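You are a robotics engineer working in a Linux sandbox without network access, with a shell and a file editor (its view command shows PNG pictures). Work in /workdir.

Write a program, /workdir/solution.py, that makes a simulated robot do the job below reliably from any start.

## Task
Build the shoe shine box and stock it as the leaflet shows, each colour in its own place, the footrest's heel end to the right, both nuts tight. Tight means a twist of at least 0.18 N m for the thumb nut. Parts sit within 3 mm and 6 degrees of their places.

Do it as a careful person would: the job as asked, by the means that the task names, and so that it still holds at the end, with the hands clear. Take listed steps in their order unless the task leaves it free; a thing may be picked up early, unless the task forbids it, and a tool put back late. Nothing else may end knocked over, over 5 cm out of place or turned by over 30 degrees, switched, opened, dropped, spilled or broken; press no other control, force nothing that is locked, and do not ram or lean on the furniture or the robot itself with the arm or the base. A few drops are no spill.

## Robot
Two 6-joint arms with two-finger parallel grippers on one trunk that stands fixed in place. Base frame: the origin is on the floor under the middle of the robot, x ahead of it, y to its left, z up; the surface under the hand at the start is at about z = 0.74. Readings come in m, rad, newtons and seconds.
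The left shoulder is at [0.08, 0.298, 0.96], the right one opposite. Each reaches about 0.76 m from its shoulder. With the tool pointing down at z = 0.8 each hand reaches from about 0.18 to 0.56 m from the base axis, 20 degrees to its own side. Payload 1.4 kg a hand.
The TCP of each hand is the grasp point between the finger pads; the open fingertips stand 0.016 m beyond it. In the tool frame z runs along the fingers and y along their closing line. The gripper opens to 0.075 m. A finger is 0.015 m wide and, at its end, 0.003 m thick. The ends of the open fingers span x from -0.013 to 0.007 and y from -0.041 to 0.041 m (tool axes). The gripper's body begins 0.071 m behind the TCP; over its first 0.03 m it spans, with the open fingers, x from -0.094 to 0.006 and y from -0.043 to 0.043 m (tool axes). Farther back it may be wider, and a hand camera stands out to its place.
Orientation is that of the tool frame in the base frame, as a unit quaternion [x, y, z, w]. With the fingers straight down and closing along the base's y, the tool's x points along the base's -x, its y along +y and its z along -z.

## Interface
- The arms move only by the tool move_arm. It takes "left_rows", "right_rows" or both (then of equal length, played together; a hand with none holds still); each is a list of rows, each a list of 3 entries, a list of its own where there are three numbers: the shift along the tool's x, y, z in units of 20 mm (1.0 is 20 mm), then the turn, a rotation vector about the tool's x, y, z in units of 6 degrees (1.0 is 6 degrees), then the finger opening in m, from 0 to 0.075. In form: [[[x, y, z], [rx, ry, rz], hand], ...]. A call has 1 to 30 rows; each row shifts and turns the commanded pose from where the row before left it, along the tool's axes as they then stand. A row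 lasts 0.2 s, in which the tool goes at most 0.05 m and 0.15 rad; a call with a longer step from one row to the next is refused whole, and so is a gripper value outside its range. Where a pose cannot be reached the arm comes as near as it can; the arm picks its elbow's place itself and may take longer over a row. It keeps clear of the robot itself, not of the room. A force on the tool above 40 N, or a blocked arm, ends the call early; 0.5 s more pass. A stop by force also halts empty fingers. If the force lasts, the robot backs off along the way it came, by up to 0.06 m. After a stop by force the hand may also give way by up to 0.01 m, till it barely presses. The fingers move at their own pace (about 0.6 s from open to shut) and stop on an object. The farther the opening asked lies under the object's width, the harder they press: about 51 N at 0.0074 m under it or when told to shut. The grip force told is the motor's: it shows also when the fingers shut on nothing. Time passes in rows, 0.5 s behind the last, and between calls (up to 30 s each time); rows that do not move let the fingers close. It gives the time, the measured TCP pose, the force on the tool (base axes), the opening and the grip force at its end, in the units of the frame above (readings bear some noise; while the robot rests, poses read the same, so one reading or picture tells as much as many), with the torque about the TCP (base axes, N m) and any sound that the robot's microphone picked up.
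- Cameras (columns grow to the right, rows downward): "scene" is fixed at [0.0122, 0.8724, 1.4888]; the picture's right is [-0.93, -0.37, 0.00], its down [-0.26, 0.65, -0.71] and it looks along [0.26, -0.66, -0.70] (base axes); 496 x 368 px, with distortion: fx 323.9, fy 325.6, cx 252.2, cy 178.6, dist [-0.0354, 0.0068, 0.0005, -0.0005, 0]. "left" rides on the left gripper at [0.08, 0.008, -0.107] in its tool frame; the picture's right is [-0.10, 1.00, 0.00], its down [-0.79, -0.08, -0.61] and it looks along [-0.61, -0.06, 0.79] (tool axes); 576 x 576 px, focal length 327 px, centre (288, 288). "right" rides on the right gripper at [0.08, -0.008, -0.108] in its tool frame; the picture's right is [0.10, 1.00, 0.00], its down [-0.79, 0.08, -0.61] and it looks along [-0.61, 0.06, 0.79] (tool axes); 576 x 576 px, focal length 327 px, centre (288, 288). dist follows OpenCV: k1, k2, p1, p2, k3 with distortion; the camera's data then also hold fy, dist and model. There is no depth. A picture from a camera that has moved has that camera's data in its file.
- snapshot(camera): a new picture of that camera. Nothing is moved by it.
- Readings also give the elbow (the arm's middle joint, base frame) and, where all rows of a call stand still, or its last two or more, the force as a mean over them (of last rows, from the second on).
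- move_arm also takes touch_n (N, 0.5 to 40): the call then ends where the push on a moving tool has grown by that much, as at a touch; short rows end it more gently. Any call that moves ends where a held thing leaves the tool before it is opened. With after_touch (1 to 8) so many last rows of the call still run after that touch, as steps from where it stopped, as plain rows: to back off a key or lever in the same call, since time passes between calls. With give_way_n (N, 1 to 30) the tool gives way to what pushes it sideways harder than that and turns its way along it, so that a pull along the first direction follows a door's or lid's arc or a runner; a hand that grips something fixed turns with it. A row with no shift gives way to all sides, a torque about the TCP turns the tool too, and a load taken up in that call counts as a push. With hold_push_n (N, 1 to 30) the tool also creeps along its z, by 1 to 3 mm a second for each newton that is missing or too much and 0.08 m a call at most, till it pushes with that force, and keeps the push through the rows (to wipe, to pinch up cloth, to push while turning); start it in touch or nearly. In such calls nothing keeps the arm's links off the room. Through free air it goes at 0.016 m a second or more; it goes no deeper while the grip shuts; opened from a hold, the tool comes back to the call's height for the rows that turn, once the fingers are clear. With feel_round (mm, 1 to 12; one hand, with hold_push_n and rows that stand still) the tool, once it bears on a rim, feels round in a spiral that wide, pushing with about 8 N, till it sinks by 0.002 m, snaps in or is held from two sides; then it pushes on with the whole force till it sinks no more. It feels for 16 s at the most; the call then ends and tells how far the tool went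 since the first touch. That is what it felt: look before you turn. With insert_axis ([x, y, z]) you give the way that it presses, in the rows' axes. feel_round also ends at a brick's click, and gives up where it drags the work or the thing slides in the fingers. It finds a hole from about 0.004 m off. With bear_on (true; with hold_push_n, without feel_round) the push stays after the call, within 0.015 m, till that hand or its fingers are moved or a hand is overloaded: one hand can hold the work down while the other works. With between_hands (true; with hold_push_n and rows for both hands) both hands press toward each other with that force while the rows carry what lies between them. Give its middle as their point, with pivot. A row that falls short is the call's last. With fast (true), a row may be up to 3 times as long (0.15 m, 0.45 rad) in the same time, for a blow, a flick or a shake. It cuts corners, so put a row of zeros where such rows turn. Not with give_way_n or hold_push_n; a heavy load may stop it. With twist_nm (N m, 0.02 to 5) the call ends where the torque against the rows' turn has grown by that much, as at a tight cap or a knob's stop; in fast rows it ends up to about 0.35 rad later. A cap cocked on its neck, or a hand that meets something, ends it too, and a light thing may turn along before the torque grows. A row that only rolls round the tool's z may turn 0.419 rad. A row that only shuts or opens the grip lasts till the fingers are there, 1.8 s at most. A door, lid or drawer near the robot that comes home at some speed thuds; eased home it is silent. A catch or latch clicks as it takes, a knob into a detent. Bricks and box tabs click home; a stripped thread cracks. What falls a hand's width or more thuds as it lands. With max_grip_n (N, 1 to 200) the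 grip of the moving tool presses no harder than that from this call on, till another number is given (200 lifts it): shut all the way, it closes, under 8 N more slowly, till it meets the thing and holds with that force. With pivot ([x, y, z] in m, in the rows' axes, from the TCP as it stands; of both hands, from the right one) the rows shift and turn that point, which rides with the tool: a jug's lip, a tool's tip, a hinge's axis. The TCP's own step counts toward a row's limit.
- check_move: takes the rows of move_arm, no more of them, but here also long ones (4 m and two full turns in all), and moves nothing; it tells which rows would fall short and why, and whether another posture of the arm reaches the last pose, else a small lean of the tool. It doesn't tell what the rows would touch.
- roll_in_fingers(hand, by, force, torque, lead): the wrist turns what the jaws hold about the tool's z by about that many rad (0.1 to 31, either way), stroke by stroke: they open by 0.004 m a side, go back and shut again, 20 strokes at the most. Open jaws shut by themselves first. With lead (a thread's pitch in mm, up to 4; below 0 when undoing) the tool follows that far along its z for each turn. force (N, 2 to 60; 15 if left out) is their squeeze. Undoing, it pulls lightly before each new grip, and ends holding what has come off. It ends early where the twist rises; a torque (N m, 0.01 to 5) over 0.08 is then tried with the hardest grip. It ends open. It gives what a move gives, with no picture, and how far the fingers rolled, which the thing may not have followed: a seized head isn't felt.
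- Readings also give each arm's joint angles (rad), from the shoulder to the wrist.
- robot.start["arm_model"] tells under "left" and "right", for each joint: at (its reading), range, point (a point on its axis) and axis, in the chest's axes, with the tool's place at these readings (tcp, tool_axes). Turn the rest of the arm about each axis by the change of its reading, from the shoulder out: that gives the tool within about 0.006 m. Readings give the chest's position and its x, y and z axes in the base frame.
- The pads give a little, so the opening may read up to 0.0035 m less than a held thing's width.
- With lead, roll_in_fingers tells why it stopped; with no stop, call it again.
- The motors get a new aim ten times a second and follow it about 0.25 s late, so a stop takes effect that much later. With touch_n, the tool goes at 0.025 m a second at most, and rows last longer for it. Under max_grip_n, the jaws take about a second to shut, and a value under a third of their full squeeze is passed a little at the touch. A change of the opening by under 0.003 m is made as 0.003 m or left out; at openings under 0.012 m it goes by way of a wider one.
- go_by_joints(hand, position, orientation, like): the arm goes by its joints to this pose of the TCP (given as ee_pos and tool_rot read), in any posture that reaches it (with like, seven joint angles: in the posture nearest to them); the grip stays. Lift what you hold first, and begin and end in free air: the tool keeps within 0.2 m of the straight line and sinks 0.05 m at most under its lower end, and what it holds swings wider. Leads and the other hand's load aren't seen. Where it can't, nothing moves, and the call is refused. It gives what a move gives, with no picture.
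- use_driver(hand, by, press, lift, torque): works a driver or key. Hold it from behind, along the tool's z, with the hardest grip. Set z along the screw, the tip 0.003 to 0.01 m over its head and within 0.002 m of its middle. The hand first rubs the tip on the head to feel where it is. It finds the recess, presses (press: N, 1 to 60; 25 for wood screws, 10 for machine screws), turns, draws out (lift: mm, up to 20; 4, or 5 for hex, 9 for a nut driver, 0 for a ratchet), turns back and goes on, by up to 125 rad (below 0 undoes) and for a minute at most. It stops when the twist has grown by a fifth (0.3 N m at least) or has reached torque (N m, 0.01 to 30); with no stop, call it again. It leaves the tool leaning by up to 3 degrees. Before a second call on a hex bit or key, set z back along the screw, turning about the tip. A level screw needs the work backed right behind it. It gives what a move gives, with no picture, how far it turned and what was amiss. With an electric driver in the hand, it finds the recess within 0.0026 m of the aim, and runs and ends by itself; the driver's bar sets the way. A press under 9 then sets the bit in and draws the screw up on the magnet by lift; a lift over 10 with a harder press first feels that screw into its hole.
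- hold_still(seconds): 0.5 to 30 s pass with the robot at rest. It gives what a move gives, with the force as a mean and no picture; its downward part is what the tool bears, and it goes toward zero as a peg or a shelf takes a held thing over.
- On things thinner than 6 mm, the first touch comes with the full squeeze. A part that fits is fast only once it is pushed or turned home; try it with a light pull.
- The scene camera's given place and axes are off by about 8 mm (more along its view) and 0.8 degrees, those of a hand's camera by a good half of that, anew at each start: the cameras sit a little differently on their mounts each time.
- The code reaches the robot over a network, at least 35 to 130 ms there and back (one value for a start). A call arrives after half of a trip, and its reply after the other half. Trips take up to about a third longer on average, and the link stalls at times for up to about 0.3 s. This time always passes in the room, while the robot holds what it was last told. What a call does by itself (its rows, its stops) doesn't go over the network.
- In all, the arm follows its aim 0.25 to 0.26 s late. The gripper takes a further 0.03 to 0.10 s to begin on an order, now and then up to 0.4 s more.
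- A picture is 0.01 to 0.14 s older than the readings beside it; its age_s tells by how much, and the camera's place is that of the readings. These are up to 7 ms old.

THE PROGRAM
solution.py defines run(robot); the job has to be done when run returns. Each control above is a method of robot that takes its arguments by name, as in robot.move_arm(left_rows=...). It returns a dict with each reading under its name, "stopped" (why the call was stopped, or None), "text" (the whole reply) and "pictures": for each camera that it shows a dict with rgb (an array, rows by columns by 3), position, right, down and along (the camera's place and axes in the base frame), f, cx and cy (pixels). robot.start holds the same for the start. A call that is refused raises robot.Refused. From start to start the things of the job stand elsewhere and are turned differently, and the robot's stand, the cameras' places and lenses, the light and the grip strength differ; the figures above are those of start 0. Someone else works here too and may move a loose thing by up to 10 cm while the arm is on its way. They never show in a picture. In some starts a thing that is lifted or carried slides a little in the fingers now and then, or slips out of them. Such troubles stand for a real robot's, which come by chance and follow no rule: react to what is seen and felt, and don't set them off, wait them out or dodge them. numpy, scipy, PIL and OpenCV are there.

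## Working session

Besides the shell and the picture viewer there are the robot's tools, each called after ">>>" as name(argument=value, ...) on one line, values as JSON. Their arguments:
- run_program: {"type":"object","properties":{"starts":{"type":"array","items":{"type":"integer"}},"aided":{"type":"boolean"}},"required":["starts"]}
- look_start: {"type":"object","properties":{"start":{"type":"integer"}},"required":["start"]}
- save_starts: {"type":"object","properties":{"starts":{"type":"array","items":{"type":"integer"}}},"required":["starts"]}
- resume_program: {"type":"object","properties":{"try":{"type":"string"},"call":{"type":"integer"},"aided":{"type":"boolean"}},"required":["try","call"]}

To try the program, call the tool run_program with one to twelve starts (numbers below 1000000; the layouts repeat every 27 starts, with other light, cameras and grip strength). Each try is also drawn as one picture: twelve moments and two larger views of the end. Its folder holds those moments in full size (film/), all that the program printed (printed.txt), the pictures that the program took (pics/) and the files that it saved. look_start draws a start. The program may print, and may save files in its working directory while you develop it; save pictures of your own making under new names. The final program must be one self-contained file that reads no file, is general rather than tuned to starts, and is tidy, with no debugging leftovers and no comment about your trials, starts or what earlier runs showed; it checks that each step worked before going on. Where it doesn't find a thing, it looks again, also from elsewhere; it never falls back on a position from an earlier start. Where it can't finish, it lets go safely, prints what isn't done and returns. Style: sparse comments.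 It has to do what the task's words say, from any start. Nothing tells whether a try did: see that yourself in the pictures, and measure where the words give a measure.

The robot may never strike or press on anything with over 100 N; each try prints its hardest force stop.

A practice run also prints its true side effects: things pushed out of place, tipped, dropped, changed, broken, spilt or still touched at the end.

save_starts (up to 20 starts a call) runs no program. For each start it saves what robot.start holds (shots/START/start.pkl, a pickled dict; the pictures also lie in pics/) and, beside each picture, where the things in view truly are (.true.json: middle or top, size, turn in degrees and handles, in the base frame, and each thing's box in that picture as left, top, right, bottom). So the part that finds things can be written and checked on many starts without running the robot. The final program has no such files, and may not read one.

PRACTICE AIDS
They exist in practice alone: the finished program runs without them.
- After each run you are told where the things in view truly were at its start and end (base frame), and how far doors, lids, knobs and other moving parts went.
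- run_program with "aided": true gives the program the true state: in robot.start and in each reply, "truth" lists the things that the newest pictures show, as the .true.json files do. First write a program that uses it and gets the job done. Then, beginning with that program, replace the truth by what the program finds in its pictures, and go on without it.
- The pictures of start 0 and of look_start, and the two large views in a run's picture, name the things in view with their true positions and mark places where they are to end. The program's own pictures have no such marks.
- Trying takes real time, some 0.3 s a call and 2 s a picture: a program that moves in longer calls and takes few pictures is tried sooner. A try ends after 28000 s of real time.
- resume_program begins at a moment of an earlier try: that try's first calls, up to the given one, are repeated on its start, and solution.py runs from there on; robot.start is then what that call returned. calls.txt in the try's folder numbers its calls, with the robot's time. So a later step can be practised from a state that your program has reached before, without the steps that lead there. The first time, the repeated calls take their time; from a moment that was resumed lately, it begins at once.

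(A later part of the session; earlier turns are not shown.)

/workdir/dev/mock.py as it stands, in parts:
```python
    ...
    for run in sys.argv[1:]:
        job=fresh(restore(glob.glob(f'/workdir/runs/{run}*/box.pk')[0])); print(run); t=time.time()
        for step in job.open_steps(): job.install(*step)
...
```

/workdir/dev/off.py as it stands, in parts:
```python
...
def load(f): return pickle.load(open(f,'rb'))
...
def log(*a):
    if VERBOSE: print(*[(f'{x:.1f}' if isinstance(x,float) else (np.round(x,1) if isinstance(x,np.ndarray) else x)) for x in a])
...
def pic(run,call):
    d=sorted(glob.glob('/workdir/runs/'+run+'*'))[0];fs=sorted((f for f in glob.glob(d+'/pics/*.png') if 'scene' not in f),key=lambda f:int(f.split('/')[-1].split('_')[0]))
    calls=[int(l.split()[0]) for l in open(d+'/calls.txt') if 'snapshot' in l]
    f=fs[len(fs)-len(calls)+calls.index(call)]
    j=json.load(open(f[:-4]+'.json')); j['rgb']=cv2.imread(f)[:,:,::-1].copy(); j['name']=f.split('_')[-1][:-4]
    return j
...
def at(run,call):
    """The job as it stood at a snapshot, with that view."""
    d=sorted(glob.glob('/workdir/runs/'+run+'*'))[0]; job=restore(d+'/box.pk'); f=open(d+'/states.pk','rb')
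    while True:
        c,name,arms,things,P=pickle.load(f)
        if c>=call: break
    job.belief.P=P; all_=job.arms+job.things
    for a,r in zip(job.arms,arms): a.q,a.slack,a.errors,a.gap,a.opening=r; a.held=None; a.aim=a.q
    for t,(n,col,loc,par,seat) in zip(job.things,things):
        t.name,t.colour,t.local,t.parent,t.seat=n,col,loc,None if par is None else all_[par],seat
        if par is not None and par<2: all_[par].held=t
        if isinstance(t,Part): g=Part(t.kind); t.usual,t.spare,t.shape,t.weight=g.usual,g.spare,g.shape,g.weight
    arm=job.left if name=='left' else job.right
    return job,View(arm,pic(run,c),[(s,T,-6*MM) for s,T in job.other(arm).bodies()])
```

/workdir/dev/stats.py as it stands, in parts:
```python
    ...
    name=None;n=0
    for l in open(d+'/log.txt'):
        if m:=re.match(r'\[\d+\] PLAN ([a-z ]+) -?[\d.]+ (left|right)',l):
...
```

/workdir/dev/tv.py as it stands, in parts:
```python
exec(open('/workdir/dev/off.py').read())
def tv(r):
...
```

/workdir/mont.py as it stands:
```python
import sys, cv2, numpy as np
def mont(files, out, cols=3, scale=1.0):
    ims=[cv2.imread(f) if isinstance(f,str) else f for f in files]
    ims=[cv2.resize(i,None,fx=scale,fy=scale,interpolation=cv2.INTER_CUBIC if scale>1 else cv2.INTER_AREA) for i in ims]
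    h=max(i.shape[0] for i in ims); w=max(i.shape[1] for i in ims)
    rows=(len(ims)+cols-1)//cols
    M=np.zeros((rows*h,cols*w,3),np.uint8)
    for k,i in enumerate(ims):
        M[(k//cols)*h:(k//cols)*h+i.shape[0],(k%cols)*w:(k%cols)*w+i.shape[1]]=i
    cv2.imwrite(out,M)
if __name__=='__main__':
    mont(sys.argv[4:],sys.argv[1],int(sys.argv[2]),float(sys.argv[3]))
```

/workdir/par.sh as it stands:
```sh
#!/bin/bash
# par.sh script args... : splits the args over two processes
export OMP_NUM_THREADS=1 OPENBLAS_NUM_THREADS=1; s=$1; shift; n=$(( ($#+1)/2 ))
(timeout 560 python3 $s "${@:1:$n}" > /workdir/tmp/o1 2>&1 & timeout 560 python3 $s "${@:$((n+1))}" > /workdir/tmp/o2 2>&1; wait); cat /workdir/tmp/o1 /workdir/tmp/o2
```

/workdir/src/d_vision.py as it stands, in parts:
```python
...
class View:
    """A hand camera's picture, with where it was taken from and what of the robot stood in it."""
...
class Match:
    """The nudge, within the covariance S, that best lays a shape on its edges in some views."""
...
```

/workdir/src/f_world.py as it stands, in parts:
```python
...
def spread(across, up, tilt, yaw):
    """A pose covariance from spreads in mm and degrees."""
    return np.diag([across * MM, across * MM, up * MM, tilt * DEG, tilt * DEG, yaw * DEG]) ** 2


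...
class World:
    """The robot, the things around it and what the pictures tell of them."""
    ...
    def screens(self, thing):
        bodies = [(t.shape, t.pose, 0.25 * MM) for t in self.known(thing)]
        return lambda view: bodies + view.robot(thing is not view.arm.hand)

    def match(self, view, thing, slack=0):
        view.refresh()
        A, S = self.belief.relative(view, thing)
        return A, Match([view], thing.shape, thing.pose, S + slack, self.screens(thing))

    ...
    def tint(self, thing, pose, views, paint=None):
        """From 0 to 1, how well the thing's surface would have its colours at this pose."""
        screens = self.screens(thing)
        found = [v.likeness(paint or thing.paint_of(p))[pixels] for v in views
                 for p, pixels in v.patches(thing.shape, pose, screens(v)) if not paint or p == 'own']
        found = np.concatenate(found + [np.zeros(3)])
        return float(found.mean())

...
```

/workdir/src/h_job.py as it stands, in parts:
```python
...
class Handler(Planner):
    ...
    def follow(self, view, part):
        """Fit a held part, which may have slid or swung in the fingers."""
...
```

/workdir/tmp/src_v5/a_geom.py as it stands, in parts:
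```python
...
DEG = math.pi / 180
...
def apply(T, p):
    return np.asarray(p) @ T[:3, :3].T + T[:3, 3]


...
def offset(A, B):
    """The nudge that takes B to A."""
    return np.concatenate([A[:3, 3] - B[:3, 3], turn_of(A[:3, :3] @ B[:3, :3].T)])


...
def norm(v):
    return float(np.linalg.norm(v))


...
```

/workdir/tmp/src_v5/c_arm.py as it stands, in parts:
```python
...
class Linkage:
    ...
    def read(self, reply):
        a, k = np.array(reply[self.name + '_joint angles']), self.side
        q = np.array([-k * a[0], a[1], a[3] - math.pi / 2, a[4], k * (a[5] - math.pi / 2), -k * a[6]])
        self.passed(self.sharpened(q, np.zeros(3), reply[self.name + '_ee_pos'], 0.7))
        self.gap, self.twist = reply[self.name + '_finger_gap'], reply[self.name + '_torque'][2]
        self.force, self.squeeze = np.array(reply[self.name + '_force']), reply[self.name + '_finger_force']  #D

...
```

View /workdir/tmp/a.png

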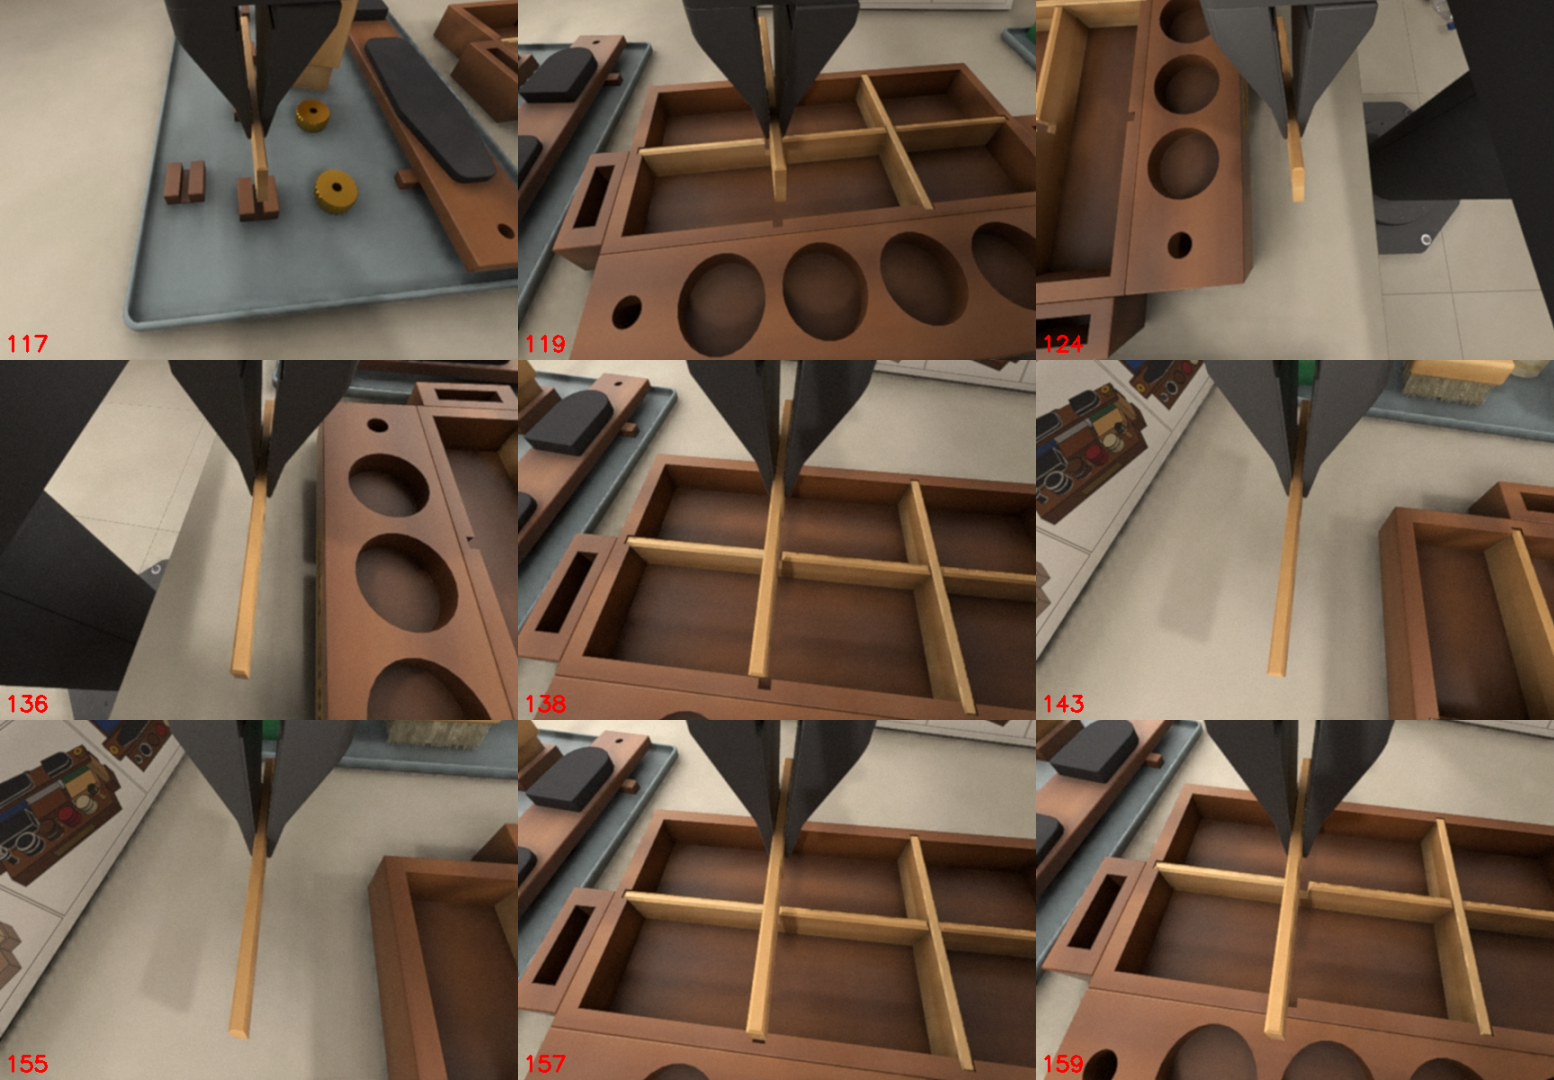

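```bash
cd /workdir && cat > dev/refits.py <<'E'
exec(open('/workdir/dev/off.py').read())
import re,copy
VERBOSE=False
for run in sys.argv[1:]:
    d=glob.glob(f'/workdir/runs/{run}*')[0]
    f=open(d+'/states.pk','rb'); S=[]
    with suppress(EOFError):
        while 1: S.append(pickle.load(f)[:4])
    for l in open(d+'/log.txt'):
        if not (m:=re.match(r'\[(\d+)\] REFIT ([a-z ]+) q',l)): continue
        c=int(m[1]); job,v=at(run,c); i=[s[0] for s in S].index(c)
        held=[p for p in job.parts if p.holder]
        if not held or held[0].holder is not v.arm: continue
        p=held[0]; k=job.things.index(p); ref=None
        for j in range(i-1,-1,-1):
            if S[j][3][k][3]!=job.arms.index(v.arm): break
            if S[j][1]==v.arm.name: ref=S[j][0]; break
        stay=job.match(v,p)[1]; T0=stay.pose
        tr=World.track; World.track=lambda *a,**k:True; job.follow(v,p); World.track=tr; T1=p.pose
        tiny=spread(.25,.25,.2,.2); q=lambda v,T:Match([v],p.shape,T,tiny,job.screens(p))
        best=q(v,T1); s=f'{run[9:]} {c} {p.name:14} {stay.quality:.2f}/{stay.count:.0f} -> {best.quality:.2f}/{best.count:.0f} d {norm(apply(T1,p.shape.middle)-apply(T0,p.shape.middle))*1e3:.0f}mm {norm(offset(T1,T0)[3:])/DEG:.0f}deg tint {job.tint(p,T0,[v]):.2f} {job.tint(p,T1,[v]):.2f}'
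        if ref:
            r=View(v.arm,pic(run,ref),v.far_arm); a,b=q(r,T0).quality,q(r,T1).quality
            s+=f' ref {ref} {a:.2f} {b:.2f} D {best.quality-stay.quality+a-b:.2f}'
        print(s)
E
./par.sh dev/refits.py 028_start{54,59,60,62,65,67,71,73,74,75,76,78}
```

```text
54 92 short divider  0.77/61 -> 0.77/60 d 0mm 0deg tint 0.96 0.95 ref 90 0.80 0.81 D 0.00
54 105 short divider  0.80/19 -> 0.98/13 d 1mm 23deg tint 0.95 0.90 ref 92 0.73 0.79 D 0.11
54 127 short divider  0.83/19 -> 0.99/13 d 2mm 23deg tint 0.95 0.91 ref 109 0.87 0.92 D 0.11
59 151 black brush    0.46/70 -> 0.65/71 d 3mm 4deg tint 0.63 0.62 ref 146 0.59 0.50 D 0.29
59 166 black brush    0.60/51 -> 0.80/51 d 1mm 2deg tint 0.83 0.86 ref 151 0.60 0.55 D 0.25
59 172 black brush    0.68/69 -> 0.89/70 d 4mm 5deg tint 0.95 0.95 ref 168 0.74 0.84 D 0.11
59 357 green carton   0.68/116 -> 0.81/116 d 1mm 1deg tint 0.92 0.91 ref 355 0.77 0.78 D 0.13
59 723 nut            0.39/50 -> 0.93/47 d 16mm 14deg tint 0.63 0.94 ref 707 0.34 0.92 D -0.04
59 740 nut            0.52/58 -> 0.94/49 d 12mm 0deg tint 0.36 0.90 ref 727 0.45 0.94 D -0.08
59 761 nut            0.44/56 -> 0.92/48 d 8mm 21deg tint 0.71 0.93 ref 744 0.42 0.88 D 0.01
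59 763 nut            0.29/60 -> 0.96/49 d 12mm 3deg tint 0.82 0.93 ref 761 0.36 0.91 D 0.12
60 90 short divider  0.66/81 -> 0.93/86 d 8mm 16deg tint 0.94 0.93 ref 88 0.76 0.80 D 0.23
60 140 short divider  0.74/97 -> 0.88/89 d 12mm 1deg tint 0.91 0.95 ref 138 0.76 0.88 D 0.02
60 275 blue carton    0.62/116 -> 0.77/114 d 2mm 2deg tint 0.94 0.94 ref 273 0.75 0.79 D 0.11
60 329 green carton   0.65/82 -> 0.84/83 d 2mm 1deg tint 0.74 0.73 ref 324 0.83 0.63 D 0.38
62 237 long divider   0.77/81 -> 0.93/80 d 5mm 1deg tint 0.92 0.92
62 323 long divider   0.73/85 -> 0.87/79 d 6mm 2deg tint 0.92 0.89
65 73 long divider   0.72/80 -> 0.88/90 d 0mm 2deg tint 0.91 0.92 ref 61 0.76 0.82 D 0.10
65 309 blue carton    0.28/76 -> 0.64/116 d 21mm 21deg tint 0.84 0.65 ref 307 0.48 0.22 D 0.62
65 322 blue carton    0.23/140 -> 0.62/142 d 10mm 4deg tint 0.61 0.48 ref 320 0.57 0.15 D 0.81
65 324 blue carton    0.16/142 -> 0.74/142 d 8mm 3deg tint 0.46 0.37 ref 322 0.62 0.52 D 0.68
65 370 blue carton    0.39/142 -> 0.53/132 d 3mm 1deg tint 0.44 0.40 ref 366 0.26 0.29 D 0.11
67 125 short divider  0.62/97 -> 0.83/85 d 37mm 29deg tint 0.82 0.92 ref 123 0.73 0.80 D 0.15
67 190 short divider  0.60/97 -> 0.81/83 d 38mm 31deg tint 0.87 0.92 ref 188 0.78 0.80 D 0.20
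67 218 short divider  0.62/97 -> 0.79/101 d 25mm 4deg tint 0.87 0.81 ref 216 0.79 0.46 D 0.50
67 245 short divider  0.62/98 -> 0.81/95 d 12mm 3deg tint 0.85 0.95 ref 243 0.80 0.81 D 0.17
67 260 short divider  0.65/61 -> 0.97/34 d 12mm 6deg tint 0.90 0.92 ref 245 0.61 0.83 D 0.10
67 264 short divider  0.69/80 -> 0.85/95 d 3mm 6deg tint 0.93 0.96 ref 262 0.70 0.78 D 0.09
67 281 short divider  0.55/67 -> 0.90/42 d 13mm 5deg tint 0.85 0.91 ref 264 0.50 0.74 D 0.11
67 283 short divider  0.68/80 -> 0.86/94 d 6mm 5deg tint 0.94 0.96 ref 281 0.70 0.74 D 0.15
67 297 short divider  0.51/70 -> 0.88/43 d 13mm 6deg tint 0.81 0.92 ref 285 0.57 0.79 D 0.15
67 375 brown brush    0.33/65 -> 0.75/67 d 12mm 3deg tint 0.81 0.85 ref 373 0.36 0.41 D 0.37
67 635 black dauber   0.55/52 -> 0.76/56 d 17mm 2deg tint 0.93 0.93 ref 633 0.85 0.61 D 0.45
67 662 black dauber   0.49/31 -> 0.80/36 d 8mm 7deg tint 0.58 0.84 ref 652 0.28 0.62 D -0.02
67 945 nut            0.18/46 -> 0.85/46 d 16mm 16deg tint 0.68 0.83 ref 929 0.14 0.80 D -0.00
67 985 nut            0.16/55 -> 0.83/47 d 18mm 18deg tint 0.56 0.84 ref 969 0.16 0.75 D 0.08
67 1005 nut            0.18/57 -> 0.80/46 d 16mm 20deg tint 0.55 0.85 ref 989 0.15 0.70 D 0.08
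67 1012 nut            0.67/47 -> 0.87/50 d 2mm 10deg tint 0.89 0.88 ref 1010 0.76 0.66 D 0.30
67 1048 nut            0.59/47 -> 0.82/48 d 4mm 3deg tint 0.86 0.85 ref 1046 0.61 0.80 D 0.05
67 1066 nut            0.58/52 -> 0.82/49 d 9mm 10deg tint 0.72 0.79 ref 1050 0.59 0.75 D 0.09
71 119 short divider  0.73/98 -> 0.95/85 d 10mm 8deg tint 0.90 0.90 ref 117 0.69 0.78 D 0.12
71 227 blue carton    0.47/128 -> 0.72/131 d 2mm 2deg tint 0.97 0.97 ref 221 0.41 0.62 D 0.04
71 339 brown jar      0.62/91 -> 0.80/92 d 7mm 1deg tint 0.21 0.18 ref 337 0.68 0.62 D 0.24
71 501 blue carton    0.43/114 -> 0.76/114 d 4mm 4deg tint 0.94 0.97 ref 499 0.83 0.38 D 0.78
71 531 blue carton    0.70/66 -> 0.80/75 d 1mm 0deg tint 0.90 0.91 ref 522 0.77 0.72 D 0.15
71 561 blue carton    0.70/44 -> 0.92/45 d 4mm 1deg tint 0.85 0.82 ref 557 0.68 0.81 D 0.10
71 573 blue carton    0.70/63 -> 0.94/61 d 16mm 19deg tint 0.84 0.60 ref 565 0.80 0.92 D 0.12
71 594 blue carton    0.59/115 -> 0.81/114 d 16mm 19deg tint 0.78 0.91 ref 588 0.25 0.25 D 0.22
71 609 blue carton    0.62/117 -> 0.84/119 d 2mm 0deg tint 0.97 0.97 ref 607 0.80 0.80 D 0.22
71 688 footrest       0.48/130 -> 0.78/148 d 6mm 0deg tint 0.82 0.87 ref 686 0.81 0.39 D 0.71
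71 847 nut            0.31/46 -> 0.97/46 d 16mm 14deg tint 0.51 0.91 ref 831 0.32 0.96 D 0.01
71 849 nut            0.49/51 -> 0.98/47 d 6mm 1deg tint 0.89 0.91 ref 847 0.60 0.96 D 0.13
71 866 nut            0.53/46 -> 0.94/46 d 6mm 24deg tint 0.82 0.72 ref 851 0.65 0.94 D 0.12
71 907 nut            0.44/54 -> 0.97/46 d 13mm 4deg tint 0.43 0.87 ref 891 0.42 0.94 D 0.01
73 59 long divider   0.65/97 -> 0.83/106 d 12mm 7deg tint 0.85 0.89
73 61 long divider   0.73/108 -> 0.85/110 d 7mm 3deg tint 0.91 0.91 ref 59 0.80 0.63 D 0.29
73 119 short divider  0.65/66 -> 0.83/62 d 4mm 26deg tint 0.89 0.89 ref 117 0.79 0.71 D 0.26
73 138 short divider  0.45/98 -> 0.95/80 d 17mm 11deg tint 0.96 0.95 ref 136 0.77 0.61 D 0.67
73 157 short divider  0.56/98 -> 0.92/81 d 11mm 10deg tint 0.96 0.95 ref 155 0.85 0.87 D 0.34
73 180 short divider  0.76/94 -> 0.94/92 d 24mm 7deg tint 0.95 0.95 ref 178 0.76 0.92 D 0.02
73 199 short divider  0.61/102 -> 0.75/81 d 19mm 22deg tint 0.94 0.82 ref 197 0.62 0.78 D -0.02
73 211 short divider  0.53/78 -> 0.82/92 d 5mm 25deg tint 0.92 0.94 ref 199 0.66 0.31 D 0.64
73 215 short divider  0.59/96 -> 0.81/96 d 8mm 9deg tint 0.80 0.77 ref 213 0.75 0.80 D 0.16
73 226 short divider  0.30/49 -> 0.79/40 d 38mm 8deg tint 0.34 0.21 ref 215 0.67 0.77 D 0.39
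73 228 short divider  0.45/141 -> 0.70/116 d 13mm 11deg tint 0.71 0.87 ref 226 0.48 0.38 D 0.35
73 253 short divider  0.29/143 -> 0.61/93 d 29mm 11deg tint 0.53 0.57 ref 230 0.75 0.08 D 0.99
73 259 short divider  0.27/109 -> 0.59/94 d 21mm 14deg tint 0.01 0.01 ref 253 0.60 0.50 D 0.41
73 269 short divider  0.14/130 -> 0.59/97 d 19mm 8deg tint 0.13 0.00 ref 259 0.12 0.06 D 0.52
74 192 brown brush    0.79/52 -> 0.78/51 d 1mm 0deg tint 0.50 0.50 ref 189 0.85 0.84 D 0.00
74 293 blue carton    0.56/117 -> 0.78/115 d 2mm 1deg tint 0.89 0.89 ref 291 0.74 0.57 D 0.40
74 331 flask          0.54/123 -> 0.84/116 d 3mm 2deg tint 0.92 0.94 ref 329 0.80 0.47 D 0.63
74 362 green carton   0.47/74 -> 0.84/75 d 5mm 2deg tint 0.95 0.98 ref 360 0.78 0.37 D 0.78
74 384 green carton   0.70/43 -> 0.86/47 d 4mm 1deg tint 0.48 0.51 ref 379 0.89 0.76 D 0.29
74 773 nut            0.54/48 -> 0.95/51 d 4mm 19deg tint 0.79 0.72 ref 765 0.60 0.94 D 0.07
75 148 black brush    0.63/66 -> 0.78/70 d 12mm 1deg tint 0.91 0.94
75 154 black brush    0.49/69 -> 0.88/71 d 2mm 4deg tint 0.93 0.93 ref 150 0.62 0.51 D 0.50
75 227 black brush    0.67/69 -> 0.89/68 d 0mm 0deg tint 0.97 0.98 ref 221 0.78 0.73 D 0.26
75 387 green carton   0.40/114 -> 0.80/114 d 6mm 1deg tint 0.91 0.96 ref 384 0.58 0.54 D 0.44
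75 502 black dauber   0.34/18 -> 0.75/15 d 18mm 22deg tint 0.86 0.94 ref 495 0.65 0.71 D 0.35
75 504 black dauber   0.50/58 -> 0.76/48 d 11mm 19deg tint 0.83 0.88 ref 502 0.19 0.22 D 0.23
75 554 black dauber   0.42/52 -> 0.85/51 d 18mm 3deg tint 0.87 0.88 ref 552 0.67 0.75 D 0.35
75 632 upright        0.38/136 -> 0.79/153 d 7mm 3deg tint 0.89 0.98 ref 629 0.72 0.56 D 0.57
75 653 upright        0.59/141 -> 0.83/142 d 1mm 4deg tint 0.98 0.98 ref 634 0.61 0.61 D 0.24
76 167 short divider  0.71/80 -> 0.86/82 d 21mm 10deg tint 0.91 0.88 ref 165 0.71 0.82 D 0.05
78 88 short divider  0.77/60 -> 0.96/51 d 12mm 26deg tint 0.82 0.78 ref 86 0.85 0.89 D 0.16
78 321 blue carton    0.63/115 -> 0.83/114 d 5mm 6deg tint 0.96 0.97 ref 319 0.81 0.70 D 0.31
```

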